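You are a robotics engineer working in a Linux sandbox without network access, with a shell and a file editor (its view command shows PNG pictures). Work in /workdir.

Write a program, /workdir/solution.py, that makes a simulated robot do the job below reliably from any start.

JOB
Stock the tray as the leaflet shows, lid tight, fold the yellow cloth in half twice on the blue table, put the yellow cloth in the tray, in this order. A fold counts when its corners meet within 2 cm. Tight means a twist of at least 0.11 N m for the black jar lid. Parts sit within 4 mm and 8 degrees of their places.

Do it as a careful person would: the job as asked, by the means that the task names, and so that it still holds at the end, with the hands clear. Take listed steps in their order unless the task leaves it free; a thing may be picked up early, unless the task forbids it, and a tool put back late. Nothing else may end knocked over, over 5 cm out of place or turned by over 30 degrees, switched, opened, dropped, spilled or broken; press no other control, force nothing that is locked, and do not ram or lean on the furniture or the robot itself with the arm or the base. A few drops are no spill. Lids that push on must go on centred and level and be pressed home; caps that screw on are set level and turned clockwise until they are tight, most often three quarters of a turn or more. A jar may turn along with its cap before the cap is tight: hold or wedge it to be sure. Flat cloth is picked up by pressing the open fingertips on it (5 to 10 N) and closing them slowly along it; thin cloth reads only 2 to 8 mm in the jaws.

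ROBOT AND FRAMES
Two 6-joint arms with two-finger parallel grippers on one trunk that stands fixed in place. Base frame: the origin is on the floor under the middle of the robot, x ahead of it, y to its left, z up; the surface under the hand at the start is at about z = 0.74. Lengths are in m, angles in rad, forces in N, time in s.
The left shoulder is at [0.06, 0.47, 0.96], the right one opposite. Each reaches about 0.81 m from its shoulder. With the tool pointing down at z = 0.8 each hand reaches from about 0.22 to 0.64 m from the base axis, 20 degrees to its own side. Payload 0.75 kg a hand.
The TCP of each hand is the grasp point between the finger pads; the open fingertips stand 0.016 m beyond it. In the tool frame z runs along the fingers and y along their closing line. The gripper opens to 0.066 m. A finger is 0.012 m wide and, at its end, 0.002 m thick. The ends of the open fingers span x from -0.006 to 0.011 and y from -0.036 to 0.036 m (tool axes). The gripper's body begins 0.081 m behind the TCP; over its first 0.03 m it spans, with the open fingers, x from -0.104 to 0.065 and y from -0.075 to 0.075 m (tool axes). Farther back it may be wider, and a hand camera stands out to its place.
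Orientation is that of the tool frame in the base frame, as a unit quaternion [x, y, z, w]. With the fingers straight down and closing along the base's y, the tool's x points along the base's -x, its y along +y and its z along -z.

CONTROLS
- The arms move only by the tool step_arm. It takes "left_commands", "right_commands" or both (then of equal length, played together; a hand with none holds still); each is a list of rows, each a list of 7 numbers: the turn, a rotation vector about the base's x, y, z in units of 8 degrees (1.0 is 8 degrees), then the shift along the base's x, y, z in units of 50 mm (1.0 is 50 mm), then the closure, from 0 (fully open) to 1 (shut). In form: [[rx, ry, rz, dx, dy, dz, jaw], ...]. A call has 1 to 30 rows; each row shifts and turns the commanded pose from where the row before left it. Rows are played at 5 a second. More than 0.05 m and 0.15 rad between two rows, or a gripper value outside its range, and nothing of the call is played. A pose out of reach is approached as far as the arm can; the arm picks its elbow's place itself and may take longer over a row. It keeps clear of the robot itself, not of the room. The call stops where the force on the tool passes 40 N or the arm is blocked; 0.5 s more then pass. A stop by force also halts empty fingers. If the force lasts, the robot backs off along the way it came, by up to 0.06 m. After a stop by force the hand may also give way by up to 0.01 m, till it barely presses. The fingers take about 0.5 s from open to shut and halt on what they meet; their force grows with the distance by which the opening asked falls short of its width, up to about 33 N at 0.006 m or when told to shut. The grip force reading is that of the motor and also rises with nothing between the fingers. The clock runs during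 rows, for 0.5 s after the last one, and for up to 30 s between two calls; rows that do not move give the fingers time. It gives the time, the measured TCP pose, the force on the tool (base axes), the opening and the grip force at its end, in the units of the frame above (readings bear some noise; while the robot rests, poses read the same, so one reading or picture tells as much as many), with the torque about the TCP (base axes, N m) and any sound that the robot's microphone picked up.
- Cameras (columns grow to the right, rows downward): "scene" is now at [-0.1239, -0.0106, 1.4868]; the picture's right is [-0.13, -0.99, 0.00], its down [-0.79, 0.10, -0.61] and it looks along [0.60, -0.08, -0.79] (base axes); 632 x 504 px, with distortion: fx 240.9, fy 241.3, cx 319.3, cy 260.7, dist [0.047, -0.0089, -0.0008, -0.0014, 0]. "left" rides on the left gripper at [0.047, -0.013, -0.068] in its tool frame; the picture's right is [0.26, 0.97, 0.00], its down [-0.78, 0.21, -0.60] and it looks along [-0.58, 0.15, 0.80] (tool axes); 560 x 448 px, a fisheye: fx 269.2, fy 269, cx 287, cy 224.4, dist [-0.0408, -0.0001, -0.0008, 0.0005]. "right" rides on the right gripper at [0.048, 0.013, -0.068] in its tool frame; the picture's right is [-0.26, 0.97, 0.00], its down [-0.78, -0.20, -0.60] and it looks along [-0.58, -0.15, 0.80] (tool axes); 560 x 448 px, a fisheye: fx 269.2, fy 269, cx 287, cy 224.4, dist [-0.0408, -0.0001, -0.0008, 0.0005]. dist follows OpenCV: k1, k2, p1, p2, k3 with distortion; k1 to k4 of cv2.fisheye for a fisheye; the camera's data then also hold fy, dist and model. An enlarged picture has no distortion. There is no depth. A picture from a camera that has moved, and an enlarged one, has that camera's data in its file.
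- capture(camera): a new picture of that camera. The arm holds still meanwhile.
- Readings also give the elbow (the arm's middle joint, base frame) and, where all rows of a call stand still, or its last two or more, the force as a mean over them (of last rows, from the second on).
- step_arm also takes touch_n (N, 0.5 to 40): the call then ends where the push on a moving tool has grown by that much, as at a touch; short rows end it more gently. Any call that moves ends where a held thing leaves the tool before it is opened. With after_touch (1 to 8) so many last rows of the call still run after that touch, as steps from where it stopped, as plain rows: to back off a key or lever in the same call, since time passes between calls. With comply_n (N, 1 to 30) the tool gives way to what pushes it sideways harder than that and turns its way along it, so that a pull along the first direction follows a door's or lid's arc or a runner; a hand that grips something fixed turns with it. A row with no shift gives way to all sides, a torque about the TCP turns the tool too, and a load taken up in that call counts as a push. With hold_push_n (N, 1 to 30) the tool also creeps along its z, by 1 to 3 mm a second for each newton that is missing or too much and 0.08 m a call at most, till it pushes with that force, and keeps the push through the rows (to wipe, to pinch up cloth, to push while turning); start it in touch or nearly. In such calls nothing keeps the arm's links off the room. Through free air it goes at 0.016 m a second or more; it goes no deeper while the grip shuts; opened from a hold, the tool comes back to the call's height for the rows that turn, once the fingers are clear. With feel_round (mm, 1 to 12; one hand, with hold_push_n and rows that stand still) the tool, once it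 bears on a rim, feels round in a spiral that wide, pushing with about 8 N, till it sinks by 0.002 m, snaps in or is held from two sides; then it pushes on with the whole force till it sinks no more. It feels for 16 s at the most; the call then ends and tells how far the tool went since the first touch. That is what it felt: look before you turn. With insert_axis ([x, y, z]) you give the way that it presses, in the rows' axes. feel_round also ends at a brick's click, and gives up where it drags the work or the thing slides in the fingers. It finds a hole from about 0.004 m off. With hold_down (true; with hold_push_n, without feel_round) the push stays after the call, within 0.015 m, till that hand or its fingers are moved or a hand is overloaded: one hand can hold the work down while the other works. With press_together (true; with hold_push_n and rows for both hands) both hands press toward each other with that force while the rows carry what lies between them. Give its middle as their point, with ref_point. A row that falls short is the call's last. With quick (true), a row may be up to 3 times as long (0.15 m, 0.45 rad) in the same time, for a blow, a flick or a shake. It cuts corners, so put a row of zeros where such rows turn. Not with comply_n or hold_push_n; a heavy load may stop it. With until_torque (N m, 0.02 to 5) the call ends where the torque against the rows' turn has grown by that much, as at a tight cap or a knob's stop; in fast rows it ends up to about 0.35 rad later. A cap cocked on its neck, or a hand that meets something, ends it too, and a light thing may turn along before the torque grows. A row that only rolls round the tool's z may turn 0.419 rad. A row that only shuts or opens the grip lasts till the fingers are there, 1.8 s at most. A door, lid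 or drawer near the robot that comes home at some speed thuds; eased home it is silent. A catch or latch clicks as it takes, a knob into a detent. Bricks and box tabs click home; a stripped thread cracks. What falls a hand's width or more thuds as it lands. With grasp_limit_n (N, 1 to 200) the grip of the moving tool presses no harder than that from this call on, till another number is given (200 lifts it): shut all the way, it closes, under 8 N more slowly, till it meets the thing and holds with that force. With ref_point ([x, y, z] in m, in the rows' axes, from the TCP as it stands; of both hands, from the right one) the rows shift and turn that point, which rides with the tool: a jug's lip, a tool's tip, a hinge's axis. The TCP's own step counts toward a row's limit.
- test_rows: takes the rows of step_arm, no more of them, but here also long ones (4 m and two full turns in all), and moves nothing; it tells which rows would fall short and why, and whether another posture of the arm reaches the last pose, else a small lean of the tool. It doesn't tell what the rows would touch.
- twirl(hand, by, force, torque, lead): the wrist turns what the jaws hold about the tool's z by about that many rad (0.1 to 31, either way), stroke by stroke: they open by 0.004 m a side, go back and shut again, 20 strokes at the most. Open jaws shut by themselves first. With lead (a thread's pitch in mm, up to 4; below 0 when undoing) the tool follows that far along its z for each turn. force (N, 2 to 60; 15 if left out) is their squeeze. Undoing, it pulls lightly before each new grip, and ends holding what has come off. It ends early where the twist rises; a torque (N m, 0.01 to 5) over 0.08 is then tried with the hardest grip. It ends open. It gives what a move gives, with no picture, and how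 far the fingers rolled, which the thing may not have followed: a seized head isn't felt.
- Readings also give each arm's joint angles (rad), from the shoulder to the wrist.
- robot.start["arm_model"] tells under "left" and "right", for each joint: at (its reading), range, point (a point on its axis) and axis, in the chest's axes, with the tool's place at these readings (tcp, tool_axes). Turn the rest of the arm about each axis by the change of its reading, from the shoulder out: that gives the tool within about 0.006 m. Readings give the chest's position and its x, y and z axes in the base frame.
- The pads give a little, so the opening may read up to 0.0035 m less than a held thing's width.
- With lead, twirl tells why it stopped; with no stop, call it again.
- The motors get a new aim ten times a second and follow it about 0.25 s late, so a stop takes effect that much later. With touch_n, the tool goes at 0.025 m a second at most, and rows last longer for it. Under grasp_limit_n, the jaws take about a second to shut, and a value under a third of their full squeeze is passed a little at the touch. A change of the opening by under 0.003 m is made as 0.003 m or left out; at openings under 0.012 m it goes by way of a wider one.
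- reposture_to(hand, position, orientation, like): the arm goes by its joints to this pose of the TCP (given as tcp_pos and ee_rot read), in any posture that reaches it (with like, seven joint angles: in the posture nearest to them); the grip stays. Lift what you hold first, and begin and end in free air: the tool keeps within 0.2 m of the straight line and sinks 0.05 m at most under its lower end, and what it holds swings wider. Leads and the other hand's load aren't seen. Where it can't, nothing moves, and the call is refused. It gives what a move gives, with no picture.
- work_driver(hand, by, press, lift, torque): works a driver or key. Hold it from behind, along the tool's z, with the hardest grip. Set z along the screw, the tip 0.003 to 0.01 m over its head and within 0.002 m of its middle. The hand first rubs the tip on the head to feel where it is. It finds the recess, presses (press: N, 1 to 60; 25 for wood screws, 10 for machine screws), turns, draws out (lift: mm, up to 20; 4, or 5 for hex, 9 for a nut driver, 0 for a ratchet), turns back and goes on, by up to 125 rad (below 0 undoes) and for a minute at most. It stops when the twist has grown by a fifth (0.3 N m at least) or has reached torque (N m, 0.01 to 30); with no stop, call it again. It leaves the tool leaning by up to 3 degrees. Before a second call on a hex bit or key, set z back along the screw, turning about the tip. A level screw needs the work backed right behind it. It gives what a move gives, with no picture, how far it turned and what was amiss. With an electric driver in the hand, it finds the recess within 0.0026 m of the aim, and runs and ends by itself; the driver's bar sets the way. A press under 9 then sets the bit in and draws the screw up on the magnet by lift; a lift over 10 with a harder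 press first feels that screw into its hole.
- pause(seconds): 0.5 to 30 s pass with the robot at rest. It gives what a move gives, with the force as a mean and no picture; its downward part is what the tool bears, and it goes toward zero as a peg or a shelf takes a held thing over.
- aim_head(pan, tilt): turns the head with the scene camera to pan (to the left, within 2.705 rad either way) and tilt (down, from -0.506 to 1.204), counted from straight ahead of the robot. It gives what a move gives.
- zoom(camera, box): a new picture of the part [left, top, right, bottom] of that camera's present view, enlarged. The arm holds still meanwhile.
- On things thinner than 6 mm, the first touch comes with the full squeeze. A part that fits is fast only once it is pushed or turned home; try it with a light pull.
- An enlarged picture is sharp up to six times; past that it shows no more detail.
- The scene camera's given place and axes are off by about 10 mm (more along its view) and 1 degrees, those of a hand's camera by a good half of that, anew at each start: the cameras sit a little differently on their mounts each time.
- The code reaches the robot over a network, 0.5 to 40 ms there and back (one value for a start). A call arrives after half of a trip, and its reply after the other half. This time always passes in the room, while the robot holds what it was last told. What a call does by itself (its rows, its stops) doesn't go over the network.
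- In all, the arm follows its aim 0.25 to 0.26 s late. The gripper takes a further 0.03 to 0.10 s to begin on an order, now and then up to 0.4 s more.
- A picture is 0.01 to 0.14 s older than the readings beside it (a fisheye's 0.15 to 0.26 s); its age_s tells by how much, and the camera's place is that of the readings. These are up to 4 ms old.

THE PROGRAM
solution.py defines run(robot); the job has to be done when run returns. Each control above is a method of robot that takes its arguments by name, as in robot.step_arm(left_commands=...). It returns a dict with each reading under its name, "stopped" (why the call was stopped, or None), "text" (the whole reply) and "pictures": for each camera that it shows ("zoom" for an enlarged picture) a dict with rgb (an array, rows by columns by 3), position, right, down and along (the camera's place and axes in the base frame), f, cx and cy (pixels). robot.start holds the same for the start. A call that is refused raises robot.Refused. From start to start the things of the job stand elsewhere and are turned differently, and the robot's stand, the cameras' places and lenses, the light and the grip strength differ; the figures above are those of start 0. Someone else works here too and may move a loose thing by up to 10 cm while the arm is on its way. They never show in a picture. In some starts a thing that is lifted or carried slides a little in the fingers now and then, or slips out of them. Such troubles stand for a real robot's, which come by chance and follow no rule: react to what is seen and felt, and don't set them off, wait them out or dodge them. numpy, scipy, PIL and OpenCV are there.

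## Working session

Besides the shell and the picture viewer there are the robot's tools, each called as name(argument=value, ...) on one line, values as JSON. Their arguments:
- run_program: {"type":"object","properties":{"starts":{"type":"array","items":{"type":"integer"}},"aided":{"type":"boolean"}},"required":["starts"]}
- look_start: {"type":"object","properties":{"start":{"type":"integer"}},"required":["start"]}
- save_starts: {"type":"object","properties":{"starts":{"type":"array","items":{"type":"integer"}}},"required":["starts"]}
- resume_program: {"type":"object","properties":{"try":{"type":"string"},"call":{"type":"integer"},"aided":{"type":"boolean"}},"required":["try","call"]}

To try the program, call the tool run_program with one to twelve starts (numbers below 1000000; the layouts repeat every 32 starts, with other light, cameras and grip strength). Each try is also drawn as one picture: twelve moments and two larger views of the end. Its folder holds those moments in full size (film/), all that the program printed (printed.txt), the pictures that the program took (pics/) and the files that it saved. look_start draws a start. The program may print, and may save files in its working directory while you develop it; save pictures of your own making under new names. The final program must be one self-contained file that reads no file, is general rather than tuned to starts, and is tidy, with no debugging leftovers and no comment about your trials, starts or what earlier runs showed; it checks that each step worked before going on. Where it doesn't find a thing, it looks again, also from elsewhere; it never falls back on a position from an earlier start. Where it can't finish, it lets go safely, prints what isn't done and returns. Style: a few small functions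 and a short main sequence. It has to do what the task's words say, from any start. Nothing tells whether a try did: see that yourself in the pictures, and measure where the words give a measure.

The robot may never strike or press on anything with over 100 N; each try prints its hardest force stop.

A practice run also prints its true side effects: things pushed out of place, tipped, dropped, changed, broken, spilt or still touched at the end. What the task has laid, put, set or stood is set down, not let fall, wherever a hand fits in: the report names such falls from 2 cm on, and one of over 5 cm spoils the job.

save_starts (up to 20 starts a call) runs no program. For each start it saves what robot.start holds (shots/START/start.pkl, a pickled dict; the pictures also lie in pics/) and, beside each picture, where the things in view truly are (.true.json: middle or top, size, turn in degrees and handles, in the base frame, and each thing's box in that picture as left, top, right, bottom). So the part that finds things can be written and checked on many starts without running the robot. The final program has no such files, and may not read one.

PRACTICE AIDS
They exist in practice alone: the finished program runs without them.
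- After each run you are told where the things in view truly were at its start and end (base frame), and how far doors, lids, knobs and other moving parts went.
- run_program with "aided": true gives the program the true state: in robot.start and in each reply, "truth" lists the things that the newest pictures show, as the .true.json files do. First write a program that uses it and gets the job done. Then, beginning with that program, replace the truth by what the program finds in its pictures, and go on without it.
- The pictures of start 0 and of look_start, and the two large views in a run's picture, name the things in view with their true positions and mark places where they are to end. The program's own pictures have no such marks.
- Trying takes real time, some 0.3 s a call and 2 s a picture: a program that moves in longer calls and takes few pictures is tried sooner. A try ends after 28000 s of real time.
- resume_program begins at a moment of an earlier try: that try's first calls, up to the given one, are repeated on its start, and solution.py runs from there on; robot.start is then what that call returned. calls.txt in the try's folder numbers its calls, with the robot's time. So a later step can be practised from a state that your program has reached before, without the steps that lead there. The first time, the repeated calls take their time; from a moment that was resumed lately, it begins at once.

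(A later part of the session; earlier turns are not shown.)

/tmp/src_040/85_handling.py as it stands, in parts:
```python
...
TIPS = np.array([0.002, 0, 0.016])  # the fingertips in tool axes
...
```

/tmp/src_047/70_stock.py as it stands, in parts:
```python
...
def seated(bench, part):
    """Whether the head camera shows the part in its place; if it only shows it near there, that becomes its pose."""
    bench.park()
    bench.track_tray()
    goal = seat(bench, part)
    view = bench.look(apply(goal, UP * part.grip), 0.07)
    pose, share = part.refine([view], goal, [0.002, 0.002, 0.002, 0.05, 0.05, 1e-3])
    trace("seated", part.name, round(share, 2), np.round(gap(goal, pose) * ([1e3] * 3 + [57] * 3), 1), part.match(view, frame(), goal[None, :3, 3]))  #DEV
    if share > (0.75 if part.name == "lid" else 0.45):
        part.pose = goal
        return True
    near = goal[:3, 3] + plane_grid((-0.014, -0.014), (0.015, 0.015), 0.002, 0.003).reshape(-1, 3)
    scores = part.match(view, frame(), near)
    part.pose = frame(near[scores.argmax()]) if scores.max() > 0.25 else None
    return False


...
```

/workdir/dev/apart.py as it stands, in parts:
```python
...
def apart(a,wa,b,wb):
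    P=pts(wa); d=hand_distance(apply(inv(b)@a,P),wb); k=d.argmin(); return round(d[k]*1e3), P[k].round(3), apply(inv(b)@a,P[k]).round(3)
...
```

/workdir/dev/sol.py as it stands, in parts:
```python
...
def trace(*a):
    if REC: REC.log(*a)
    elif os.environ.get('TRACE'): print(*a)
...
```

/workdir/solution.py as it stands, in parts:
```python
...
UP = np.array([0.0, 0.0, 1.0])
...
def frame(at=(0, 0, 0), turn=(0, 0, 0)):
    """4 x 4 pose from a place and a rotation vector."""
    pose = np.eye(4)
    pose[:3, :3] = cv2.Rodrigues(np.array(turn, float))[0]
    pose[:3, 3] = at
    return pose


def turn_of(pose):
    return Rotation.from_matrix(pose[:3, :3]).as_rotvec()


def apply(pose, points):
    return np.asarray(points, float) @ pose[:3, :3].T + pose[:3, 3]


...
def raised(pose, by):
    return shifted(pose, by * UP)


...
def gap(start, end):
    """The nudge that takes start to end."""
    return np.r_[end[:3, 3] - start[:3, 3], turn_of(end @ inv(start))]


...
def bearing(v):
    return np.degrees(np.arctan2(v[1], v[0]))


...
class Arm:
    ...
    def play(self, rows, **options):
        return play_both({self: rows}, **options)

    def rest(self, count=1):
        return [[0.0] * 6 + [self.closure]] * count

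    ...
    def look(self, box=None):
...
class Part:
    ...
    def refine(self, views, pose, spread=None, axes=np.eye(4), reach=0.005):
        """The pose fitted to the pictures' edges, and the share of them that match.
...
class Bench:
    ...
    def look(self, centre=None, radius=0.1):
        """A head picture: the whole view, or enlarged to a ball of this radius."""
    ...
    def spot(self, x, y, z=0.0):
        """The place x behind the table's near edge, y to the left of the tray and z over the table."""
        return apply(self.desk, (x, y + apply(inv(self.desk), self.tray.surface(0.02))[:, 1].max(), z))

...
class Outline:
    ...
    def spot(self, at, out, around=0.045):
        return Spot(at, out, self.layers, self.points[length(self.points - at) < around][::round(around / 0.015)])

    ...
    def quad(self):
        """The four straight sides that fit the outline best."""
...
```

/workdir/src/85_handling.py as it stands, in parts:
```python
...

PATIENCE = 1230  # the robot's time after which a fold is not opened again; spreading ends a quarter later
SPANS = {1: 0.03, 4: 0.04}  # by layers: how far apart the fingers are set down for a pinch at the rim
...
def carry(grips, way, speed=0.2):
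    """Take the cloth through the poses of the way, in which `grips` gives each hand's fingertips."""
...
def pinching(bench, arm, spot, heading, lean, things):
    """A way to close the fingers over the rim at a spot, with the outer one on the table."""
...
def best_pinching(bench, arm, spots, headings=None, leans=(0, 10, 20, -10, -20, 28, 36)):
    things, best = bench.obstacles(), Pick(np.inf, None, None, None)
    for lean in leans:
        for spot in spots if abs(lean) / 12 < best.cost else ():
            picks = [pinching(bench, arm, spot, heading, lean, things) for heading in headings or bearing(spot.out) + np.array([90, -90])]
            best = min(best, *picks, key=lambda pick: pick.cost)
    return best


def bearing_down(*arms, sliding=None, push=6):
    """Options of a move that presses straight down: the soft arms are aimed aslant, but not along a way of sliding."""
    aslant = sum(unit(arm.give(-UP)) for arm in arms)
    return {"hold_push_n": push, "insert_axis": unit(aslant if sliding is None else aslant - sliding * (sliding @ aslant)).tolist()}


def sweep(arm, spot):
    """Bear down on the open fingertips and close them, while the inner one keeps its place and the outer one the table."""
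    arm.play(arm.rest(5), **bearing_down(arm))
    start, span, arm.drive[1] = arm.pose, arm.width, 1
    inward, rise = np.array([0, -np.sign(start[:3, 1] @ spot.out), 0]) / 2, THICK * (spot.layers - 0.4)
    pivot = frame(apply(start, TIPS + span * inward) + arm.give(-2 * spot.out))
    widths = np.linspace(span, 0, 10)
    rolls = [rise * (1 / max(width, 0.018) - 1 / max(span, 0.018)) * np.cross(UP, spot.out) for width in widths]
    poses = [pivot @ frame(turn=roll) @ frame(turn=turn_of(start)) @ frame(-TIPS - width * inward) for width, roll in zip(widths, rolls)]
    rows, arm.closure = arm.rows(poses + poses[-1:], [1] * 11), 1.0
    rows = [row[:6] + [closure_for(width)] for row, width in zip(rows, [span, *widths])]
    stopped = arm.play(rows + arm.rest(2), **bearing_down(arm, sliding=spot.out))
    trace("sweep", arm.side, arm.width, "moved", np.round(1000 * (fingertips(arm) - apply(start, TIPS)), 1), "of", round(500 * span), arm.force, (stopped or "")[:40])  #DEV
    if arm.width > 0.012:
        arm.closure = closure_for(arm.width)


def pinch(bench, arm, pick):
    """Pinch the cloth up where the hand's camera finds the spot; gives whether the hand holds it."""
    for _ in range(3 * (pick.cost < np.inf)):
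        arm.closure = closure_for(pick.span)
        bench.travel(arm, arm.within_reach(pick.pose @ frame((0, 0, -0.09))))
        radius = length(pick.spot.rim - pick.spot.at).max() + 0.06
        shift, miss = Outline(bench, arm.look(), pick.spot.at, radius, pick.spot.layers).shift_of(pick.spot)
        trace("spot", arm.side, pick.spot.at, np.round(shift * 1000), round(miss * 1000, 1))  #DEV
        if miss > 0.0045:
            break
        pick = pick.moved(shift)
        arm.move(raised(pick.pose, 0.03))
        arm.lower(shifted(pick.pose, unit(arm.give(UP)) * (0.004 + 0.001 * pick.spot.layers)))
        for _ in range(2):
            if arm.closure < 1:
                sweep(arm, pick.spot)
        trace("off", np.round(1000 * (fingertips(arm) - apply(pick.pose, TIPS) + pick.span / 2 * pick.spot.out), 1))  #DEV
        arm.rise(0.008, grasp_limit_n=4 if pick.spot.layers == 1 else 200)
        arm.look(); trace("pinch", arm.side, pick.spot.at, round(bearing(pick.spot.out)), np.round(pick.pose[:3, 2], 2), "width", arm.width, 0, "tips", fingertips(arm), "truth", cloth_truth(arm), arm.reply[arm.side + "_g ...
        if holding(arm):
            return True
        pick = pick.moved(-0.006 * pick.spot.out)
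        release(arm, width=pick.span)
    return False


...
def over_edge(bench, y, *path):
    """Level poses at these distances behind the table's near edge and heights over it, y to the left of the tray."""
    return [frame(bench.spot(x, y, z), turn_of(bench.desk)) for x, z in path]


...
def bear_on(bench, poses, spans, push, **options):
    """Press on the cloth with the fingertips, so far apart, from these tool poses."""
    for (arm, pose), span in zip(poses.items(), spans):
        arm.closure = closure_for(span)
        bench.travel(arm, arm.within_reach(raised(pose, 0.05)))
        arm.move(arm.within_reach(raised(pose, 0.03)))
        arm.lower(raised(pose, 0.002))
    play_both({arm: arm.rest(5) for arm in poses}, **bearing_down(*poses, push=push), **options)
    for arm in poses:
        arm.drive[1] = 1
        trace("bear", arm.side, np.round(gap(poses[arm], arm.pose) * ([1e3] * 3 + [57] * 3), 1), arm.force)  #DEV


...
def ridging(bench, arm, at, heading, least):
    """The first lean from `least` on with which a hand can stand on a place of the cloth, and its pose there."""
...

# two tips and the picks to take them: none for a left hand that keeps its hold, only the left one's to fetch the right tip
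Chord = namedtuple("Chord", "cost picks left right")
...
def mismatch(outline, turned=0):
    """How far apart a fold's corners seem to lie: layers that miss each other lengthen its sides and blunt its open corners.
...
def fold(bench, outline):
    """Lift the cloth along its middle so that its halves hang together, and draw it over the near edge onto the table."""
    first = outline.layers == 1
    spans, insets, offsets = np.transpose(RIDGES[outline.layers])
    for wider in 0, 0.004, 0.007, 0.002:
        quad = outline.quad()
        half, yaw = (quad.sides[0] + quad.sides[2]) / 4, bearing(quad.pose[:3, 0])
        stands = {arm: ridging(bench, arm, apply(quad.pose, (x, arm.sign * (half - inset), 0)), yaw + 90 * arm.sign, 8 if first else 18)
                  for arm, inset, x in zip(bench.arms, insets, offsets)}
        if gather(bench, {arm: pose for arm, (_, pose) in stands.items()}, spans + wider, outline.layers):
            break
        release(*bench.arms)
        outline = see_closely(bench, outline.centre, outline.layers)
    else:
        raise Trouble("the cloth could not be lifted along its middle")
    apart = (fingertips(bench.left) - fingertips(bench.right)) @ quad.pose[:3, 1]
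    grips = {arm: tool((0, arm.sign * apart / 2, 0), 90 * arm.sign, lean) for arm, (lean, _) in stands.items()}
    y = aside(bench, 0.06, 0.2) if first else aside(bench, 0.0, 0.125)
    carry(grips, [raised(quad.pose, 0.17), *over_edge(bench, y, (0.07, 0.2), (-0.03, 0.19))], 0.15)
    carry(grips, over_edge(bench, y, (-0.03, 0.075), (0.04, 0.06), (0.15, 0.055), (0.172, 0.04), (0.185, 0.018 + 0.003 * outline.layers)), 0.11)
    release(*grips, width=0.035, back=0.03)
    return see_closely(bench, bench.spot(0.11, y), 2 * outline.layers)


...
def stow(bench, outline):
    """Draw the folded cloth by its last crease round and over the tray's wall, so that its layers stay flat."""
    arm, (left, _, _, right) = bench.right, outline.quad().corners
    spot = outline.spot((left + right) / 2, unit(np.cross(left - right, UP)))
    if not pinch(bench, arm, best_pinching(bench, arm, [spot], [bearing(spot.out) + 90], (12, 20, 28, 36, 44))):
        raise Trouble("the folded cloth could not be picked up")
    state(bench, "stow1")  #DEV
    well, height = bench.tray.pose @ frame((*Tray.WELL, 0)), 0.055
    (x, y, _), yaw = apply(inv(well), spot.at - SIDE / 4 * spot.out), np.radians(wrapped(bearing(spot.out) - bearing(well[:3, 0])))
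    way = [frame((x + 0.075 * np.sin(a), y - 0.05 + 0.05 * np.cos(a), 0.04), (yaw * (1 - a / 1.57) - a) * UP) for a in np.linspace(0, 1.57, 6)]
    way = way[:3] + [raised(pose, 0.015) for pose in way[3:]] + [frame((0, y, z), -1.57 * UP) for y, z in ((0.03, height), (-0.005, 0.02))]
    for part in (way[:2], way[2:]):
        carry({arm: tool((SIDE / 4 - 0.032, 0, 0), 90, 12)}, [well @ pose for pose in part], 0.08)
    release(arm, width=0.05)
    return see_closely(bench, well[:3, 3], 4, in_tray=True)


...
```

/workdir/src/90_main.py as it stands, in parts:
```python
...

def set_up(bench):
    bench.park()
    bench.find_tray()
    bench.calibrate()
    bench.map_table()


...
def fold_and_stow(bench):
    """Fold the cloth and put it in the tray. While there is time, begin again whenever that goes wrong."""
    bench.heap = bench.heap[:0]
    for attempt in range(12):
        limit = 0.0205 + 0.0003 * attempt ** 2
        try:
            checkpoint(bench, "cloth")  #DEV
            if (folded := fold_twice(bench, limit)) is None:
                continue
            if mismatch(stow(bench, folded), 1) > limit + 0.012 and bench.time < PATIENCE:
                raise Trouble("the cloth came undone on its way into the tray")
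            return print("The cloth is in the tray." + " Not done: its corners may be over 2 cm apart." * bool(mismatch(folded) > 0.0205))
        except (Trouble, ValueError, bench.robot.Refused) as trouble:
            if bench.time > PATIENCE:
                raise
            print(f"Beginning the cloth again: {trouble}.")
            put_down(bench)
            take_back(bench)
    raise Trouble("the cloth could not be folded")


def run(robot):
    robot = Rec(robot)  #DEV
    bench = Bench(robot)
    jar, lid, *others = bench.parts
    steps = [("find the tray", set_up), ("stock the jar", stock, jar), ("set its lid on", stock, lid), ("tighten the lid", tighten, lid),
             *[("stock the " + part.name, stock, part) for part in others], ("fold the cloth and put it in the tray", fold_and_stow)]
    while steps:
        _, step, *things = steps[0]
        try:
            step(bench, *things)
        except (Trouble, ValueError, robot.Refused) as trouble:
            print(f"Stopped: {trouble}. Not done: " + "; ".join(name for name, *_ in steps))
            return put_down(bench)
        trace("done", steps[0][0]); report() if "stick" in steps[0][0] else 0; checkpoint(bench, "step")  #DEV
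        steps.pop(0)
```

```bash
cd /workdir; python3 - <<'E'
def edit(p,*pairs):
    t=open(p).read()
    for a,b in pairs:
        assert t.count(a)==1,(t.count(a),a); t=t.replace(a,b)
    open(p,'w').write(t)
edit('src/70_stock.py',("    pose, share = part.refine([view], goal, [0.002, 0.002, 0.002, 0.05, 0.05, 1e-3])\n","    _, share = part.refine([view], goal, [0.002, 0.002, 0.002, 0.05, 0.05, 1e-3])\n"),
 ('round(share, 2), np.round(gap(goal, pose) * ([1e3] * 3 + [57] * 3), 1), part.match','round(share, 2), part.match'))
edit('src/85_handling.py',("PATIENCE = 1230","PATIENCE = 1200"),
 ("    stopped = arm.play(rows + arm.rest(2), **bearing_down(arm, sliding=spot.out))\n","    arm.play(rows + arm.rest(2), **bearing_down(arm, sliding=spot.out))\n"),
 (', arm.force, (stopped or "")[:40])  #DEV',', arm.force)  #DEV'),
 ("""            picks = [pinching(bench, arm, spot, heading, lean, things) for heading in headings or bearing(spot.out) + np.array([90, -90])]
""","""            picks = [pinching(bench, arm, spot, heading, lean, things)
                     for heading in headings or bearing(spot.out) + np.array([90, -90])]
"""),
 ("""    poses = [pivot @ frame(turn=roll) @ frame(turn=turn_of(start)) @ frame(-TIPS - width * inward) for width, roll in zip(widths, rolls)]
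""","""    poses = [pivot @ frame(turn=roll) @ frame(turn=turn_of(start)) @ frame(-TIPS - width * inward)
             for width, roll in zip(widths, rolls)]
"""),
 ("# two tips and the picks to take them: none for a left hand that keeps its hold, only the left one's to fetch the right tip","# two tips and the picks to take them: none for a left hand that keeps its hold, only the left one's to fetch the right tip"),
 ("""        stands = {arm: ridging(bench, arm, apply(quad.pose, (x, arm.sign * (half - inset), 0)), yaw + 90 * arm.sign, 8 if first else 18)
                  for arm, inset, x in zip(bench.arms, insets, offsets)}
""","""        places = apply(quad.pose, np.c_[offsets, (half - insets) * (1, -1), (0, 0)])
        stands = {arm: ridging(bench, arm, at, yaw + 90 * arm.sign, 8 if first else 18) for arm, at in zip(bench.arms, places)}
"""),
 ("""    carry(grips, over_edge(bench, y, (-0.03, 0.075), (0.04, 0.06), (0.15, 0.055), (0.172, 0.04), (0.185, 0.018 + 0.003 * outline.layers)), 0.11)
""","""    path = (-0.03, 0.075), (0.04, 0.06), (0.15, 0.055), (0.172, 0.04), (0.185, 0.018 + 0.003 * outline.layers)
    carry(grips, over_edge(bench, y, *path), 0.11)
"""),
 ("""    way = [frame((x + 0.075 * np.sin(a), y - 0.05 + 0.05 * np.cos(a), 0.04), (yaw * (1 - a / 1.57) - a) * UP) for a in np.linspace(0, 1.57, 6)]
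    way = way[:3] + [raised(pose, 0.015) for pose in way[3:]] + [frame((0, y, z), -1.57 * UP) for y, z in ((0.03, height), (-0.005, 0.02))]
""","""    way = [frame((x + 0.075 * np.sin(a), y - 0.05 + 0.05 * np.cos(a), z), (yaw * (1 - a / 1.57) - a) * UP)
           for a, z in zip(np.linspace(0, 1.57, 6), np.repeat([0.04, height], 3))]
    way += [frame((0, 0.03, height), -1.57 * UP), frame((0, -0.005, 0.02), -1.57 * UP)]
"""))
edit('src/90_main.py',("""            return print("The cloth is in the tray." + " Not done: its corners may be over 2 cm apart." * bool(mismatch(folded) > 0.0205))
""","""            doubt = " Not done: its corners may be over 2 cm apart." if mismatch(folded) > CLOSE else ""
            return print("The cloth is in the tray." + doubt)
"""),("limit = 0.0205 + 0.0003","limit = CLOSE + 0.0003"),
("""
def set_up(bench):""","""
CLOSE = 0.0205  # the mismatch up to which a fold's corners are taken to meet


def set_up(bench):"""),
("""    steps = [("find the tray", set_up), ("stock the jar", stock, jar), ("set its lid on", stock, lid), ("tighten the lid", tighten, lid),
             *[("stock the " + part.name, stock, part) for part in others], ("fold the cloth and put it in the tray", fold_and_stow)]
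""","""    steps = [("find the tray", set_up),
             ("stock the jar", stock, jar), ("set its lid on", stock, lid), ("tighten the lid", tighten, lid),
             *[("stock the " + part.name, stock, part) for part in others],
             ("fold the cloth and put it in the tray", fold_and_stow)]
"""))
E
python3 build.py exp/none.py; python3 dev/smoke_u.py 043_start163 2>&1 | cut -c1-170; python3 build.py; python3 dev/lint.py; head -12 solution.py; sed -n '/^# -* the job/,$p' solution.py; sed -n '/^def spread/,/^def mismatch/p' solution.py
```

```text
043_start163 [ 0.2519 -0.0025  0.74  ] [ 0.2503 -0.1591  0.74  ]
   flat left rows 75 ik True stretch 0.579 limits 0.17 q4 0.61 clear 0.033 at [0.295 0.206 0.753]
   flat right rows 76 ik True stretch 0.577 limits 0.14 q4 0.76 clear 0.020 at [ 0.588 -0.073  0.776]
   flat True [0.0037 0.0143 0.0221]
      lean left -8
      lean right -8
   fold1 left rows 120 ik True stretch 0.579 limits 0.19 q4 0.66 clear 0.046 at [0.224 0.201 0.824]
   fold1 right rows 125 ik True stretch 0.588 limits 0.09 q4 0.78 clear 0.043 at [ 0.221 -0.081  0.82 ]
   est 0.012000013261180708
      lean left 0
   unfold1 left rows 92 ik True stretch 0.574 limits 0.19 q4 0.74 clear 0.059 at [0.32  0.184 0.806]
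   putL left rows 49 ik True stretch 0.566 limits 0.32 q4 1.11 clear 0.091 at [0.568 0.235 0.828]
   putL right rows 13 ik True stretch 0.456 limits 0.28 q4 1.50 clear 0.254 at [ 0.296 -0.454  1.046]
   turn left rows 81 ik True stretch 0.577 limits 0.10 q4 0.68 clear 0.042 at [0.553 0.011 0.767]
   turn right rows 88 ik True stretch 0.580 limits 0.16 q4 0.95 clear 0.022 at [ 0.323 -0.06   0.765]
      lean left -18
      lean right -18
   fold2 left rows 104 ik True stretch 0.552 limits 0.35 q4 0.61 clear 0.041 at [0.222 0.065 0.841]
   fold2 right rows 117 ik True stretch 0.584 limits 0.15 q4 0.58 clear 0.027 at [ 0.434 -0.024  0.759]
   est 0.012000002289602548 0.012000004051661512
      lean left 0
   unfold2 left rows 93 ik True stretch 0.574 limits 0.18 q4 0.84 clear 0.057 at [0.318 0.047 0.806]
   rel left rows 22 ik True stretch 0.572 limits 0.23 q4 1.23 clear 0.088 at [0.568 0.234 0.778]
   rel right rows 2 ik True stretch 0.387 limits 0.57 q4 1.49 clear 0.250 at [ 0.293 -0.454  1.042]
   stow left rows 2 ik True stretch 0.387 limits 0.55 q4 1.51 clear 0.253 at [0.294 0.451 1.042]
   stow right rows 104 ik True stretch 0.591 limits 0.05 q4 0.41 clear -0.000 at [ 0.417 -0.339  0.756]
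      lean right 0
      lean right 0
      lean right 0
      lean right 0
   take left rows 52 ik True stretch 0.480 limits 0.17 q4 1.60 clear 0.273 at [0.304 0.449 1.057]
   take right rows 370 ik True stretch 0.575 limits 0.17 q4 0.79 clear 0.010 at [ 0.421 -0.281  0.772]
unused local contrast {'edges'}
unused local edges {'reach'}
unused local contrast {'edges', 'reach'}
1892 lines; over 132: [(1601, 134)]
['Rec']
from collections import namedtuple
from functools import cached_property

import cv2
import numpy as np
from scipy.spatial import ConvexHull, cKDTree
from scipy.spatial.transform import Rotation

TABLE = 0.74  # height of the table top; the arms are calibrated against it
UP = np.array([0.0, 0.0, 1.0])


# ---------------------------------------------------------------- the job

CLOSE = 0.0205  # the mismatch up to which a fold's corners are taken to meet


def set_up(bench):
    bench.park()
    bench.find_tray()
    bench.calibrate()
    bench.map_table()


def fold_twice(bench, limit):
    """Spread the cloth and fold it twice; gives its outline, or None after opening a fold that missed by over the limit."""
    outline = spread(bench)
    for name in "first", "second":
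        outline = fold(bench, outline if name == "first" else turn_strip(bench, outline))
        print(f"The corners of the {name} fold seem about {1000 * mismatch(outline):.0f} mm apart.")
        if mismatch(outline) > limit and bench.time < PATIENCE:
            return unfold(bench, outline)
    return outline


def fold_and_stow(bench):
    """Fold the cloth and put it in the tray. While there is time, begin again whenever that goes wrong."""
    bench.heap = bench.heap[:0]
    for attempt in range(12):
        limit = CLOSE + 0.0003 * attempt ** 2
        try:
            if (folded := fold_twice(bench, limit)) is None:
                continue
            if mismatch(stow(bench, folded), 1) > limit + 0.012 and bench.time < PATIENCE:
                raise Trouble("the cloth came undone on its way into the tray")
            doubt = " Not done: its corners may be over 2 cm apart." if mismatch(folded) > CLOSE else ""
            return print("The cloth is in the tray." + doubt)
        except (Trouble, ValueError, bench.robot.Refused) as trouble:
            if bench.time > PATIENCE:
                raise
            print(f"Beginning the cloth again: {trouble}.")
            put_down(bench)
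            take_back(bench)
    raise Trouble("the cloth could not be folded")


def run(robot):
    bench = Bench(robot)
    jar, lid, *others = bench.parts
    steps = [("find the tray", set_up),
             ("stock the jar", stock, jar), ("set its lid on", stock, lid), ("tighten the lid", tighten, lid),
             *[("stock the " + part.name, stock, part) for part in others],
             ("fold the cloth and put it in the tray", fold_and_stow)]
    while steps:
        _, step, *things = steps[0]
        try:
            step(bench, *things)
        except (Trouble, ValueError, robot.Refused) as trouble:
            print(f"Stopped: {trouble}. Not done: " + "; ".join(name for name, *_ in steps))
            return put_down(bench)
        steps.pop(0)
def spread(bench):
    """Open the cloth out until it lies flat before the robot; gives its outline."""
    left, doubt, lays, flaw, known = bench.left, 3, 0, 0.0115, []
    while bench.time < 1.25 * PATIENCE:
        last = Tip(level(fingertips(left)), None, doubt) if holding(left) else None
        bench.park(*[arm for arm in bench.arms if not holding(arm)])
        outline = see_cloth(bench)
        if not last and outline.share > 0.85 and lies_flat(bench, outline, 0.04):
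            outline = see_closely(bench, outline.centre, 1)
            if lies_flat(bench, outline, flaw):
                return outline
            flaw += 0.003  # a kink that has set may never come out
            if outline.quad().flaws.max() > flaw and smooth(bench, outline.quad()):
                continue
        edge = free_edge(bench, outline, np.clip(0.01 + 0.008 * lays, 0.02, 0.036)) if lays < 10 else None
        if edge and last:
            release(left)
            continue
        choices = chords(bench, outline, last, known) if not edge and lays < 6 and outline.share > 0.25 else []
        chord, known = min((chord for chord in choices if chord.cost < 16), key=lambda chord: chord.cost, default=None), []
        picks = chord.picks if chord else edge
        if holding(left) and (not picks or left in picks):
            release(left)
            if not picks:
                bench.park()
                outline = see_cloth(bench)
        if not picks:
            doubt, lays = shake_out(bench, outline, last), 0
        elif not pinch_all(bench, picks):
            release(*picks)
            lays += 1.5
        elif bench.right not in picks:
            known, lays = fetch(bench, chord), lays + 0.5
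        else:
            margin, drop = (0.085, 0.29) if edge or chord.right.doubt < 2 or outline.share > 0.7 else (0.1, 0.26)
            lay_out(bench, aside(bench, -0.08, margin), drop)
            release(*bench.arms[not edge:])
            doubt, lays = 0.5 + (0 if edge else chord.left.doubt), lays + (1.5 if chord and outline.share > 0.7 else 1)
    raise Trouble("the cloth could not be spread out")


# ---------------------------------------------------------------- folding the cloth

def mismatch(outline, turned=0):
```

```bash
cd /workdir; python3 - <<'E'
p='src/85_handling.py'; t=open(p).read()
a='        arm.look(); trace("pinch"'; assert t.count(a)==1
t=t.replace(a,'        arm.play(arm.rest())\n        trace("pinch"')
open(p,'w').write(t)
E
python3 build.py; sed -n 1602p solution.py; grep -n "#DEV" src/*.py | grep -vE "^\S+\s+(for arm in [a-z.]+: |for arm, poses in paths.items\(\): )?trace\(" | cut -c1-150; python3 dev/lint.py; python3 -c "import solution"
```

```text
    """Lift the cloth over a place with the left hand, let it hang, and draw it out on the table; `out` is where the fingers close."""
src/70_stock.py:263:    start=arm.pose; trace("loaded", arm.force)  #DEV
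src/70_stock.py:270:    a=arm.pose  #DEV
src/70_stock.py:289:        bench.look(apply(bench.tray.pose,(0.06,0.04,0.03)),0.12); j,l,t=truth('white tester jar'),truth('black jar lid'),truth('wo
src/80_cloth.py:128:    quad = outline.quad(); trace("quad", layers, np.round(quad.sides * 1000), np.round(quad.flaws * 1000), quad.pose[:3, 3], round
src/85_handling.py:234:    state(bench, "down", True)  #DEV
src/85_handling.py:246:    state(bench, "risen" if holding(*poses) else "failed", True)  #DEV
src/85_handling.py:370:        snap(bench, "spread", outline)  #DEV
src/85_handling.py:464:    state(bench, "stow1")  #DEV
src/90_main.py:31:            checkpoint(bench, "cloth")  #DEV
src/90_main.py:48:    robot = Rec(robot)  #DEV
unused local contrast {'edges'}
unused local edges {'reach'}
unused local contrast {'reach', 'edges'}
1893 lines; over 132: [(1602, 134)]
['Rec']
```

```bash
cd /workdir; sed -i 's/"""Lift the cloth over a place with the left hand, let it hang, and draw it out on the table; `out` is where the fingers close."""/"""Lift the cloth over a place with the left hand, let it hang, and draw it out on the table; the fingers close along `out`."""/' src/85_handling.py; python3 build.py; python3 -c "import solution"; cp solution.py /tmp/solution_048.py; rm -rf /tmp/src_048; cp -r src /tmp/src_048
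```

```text
(no output)
```

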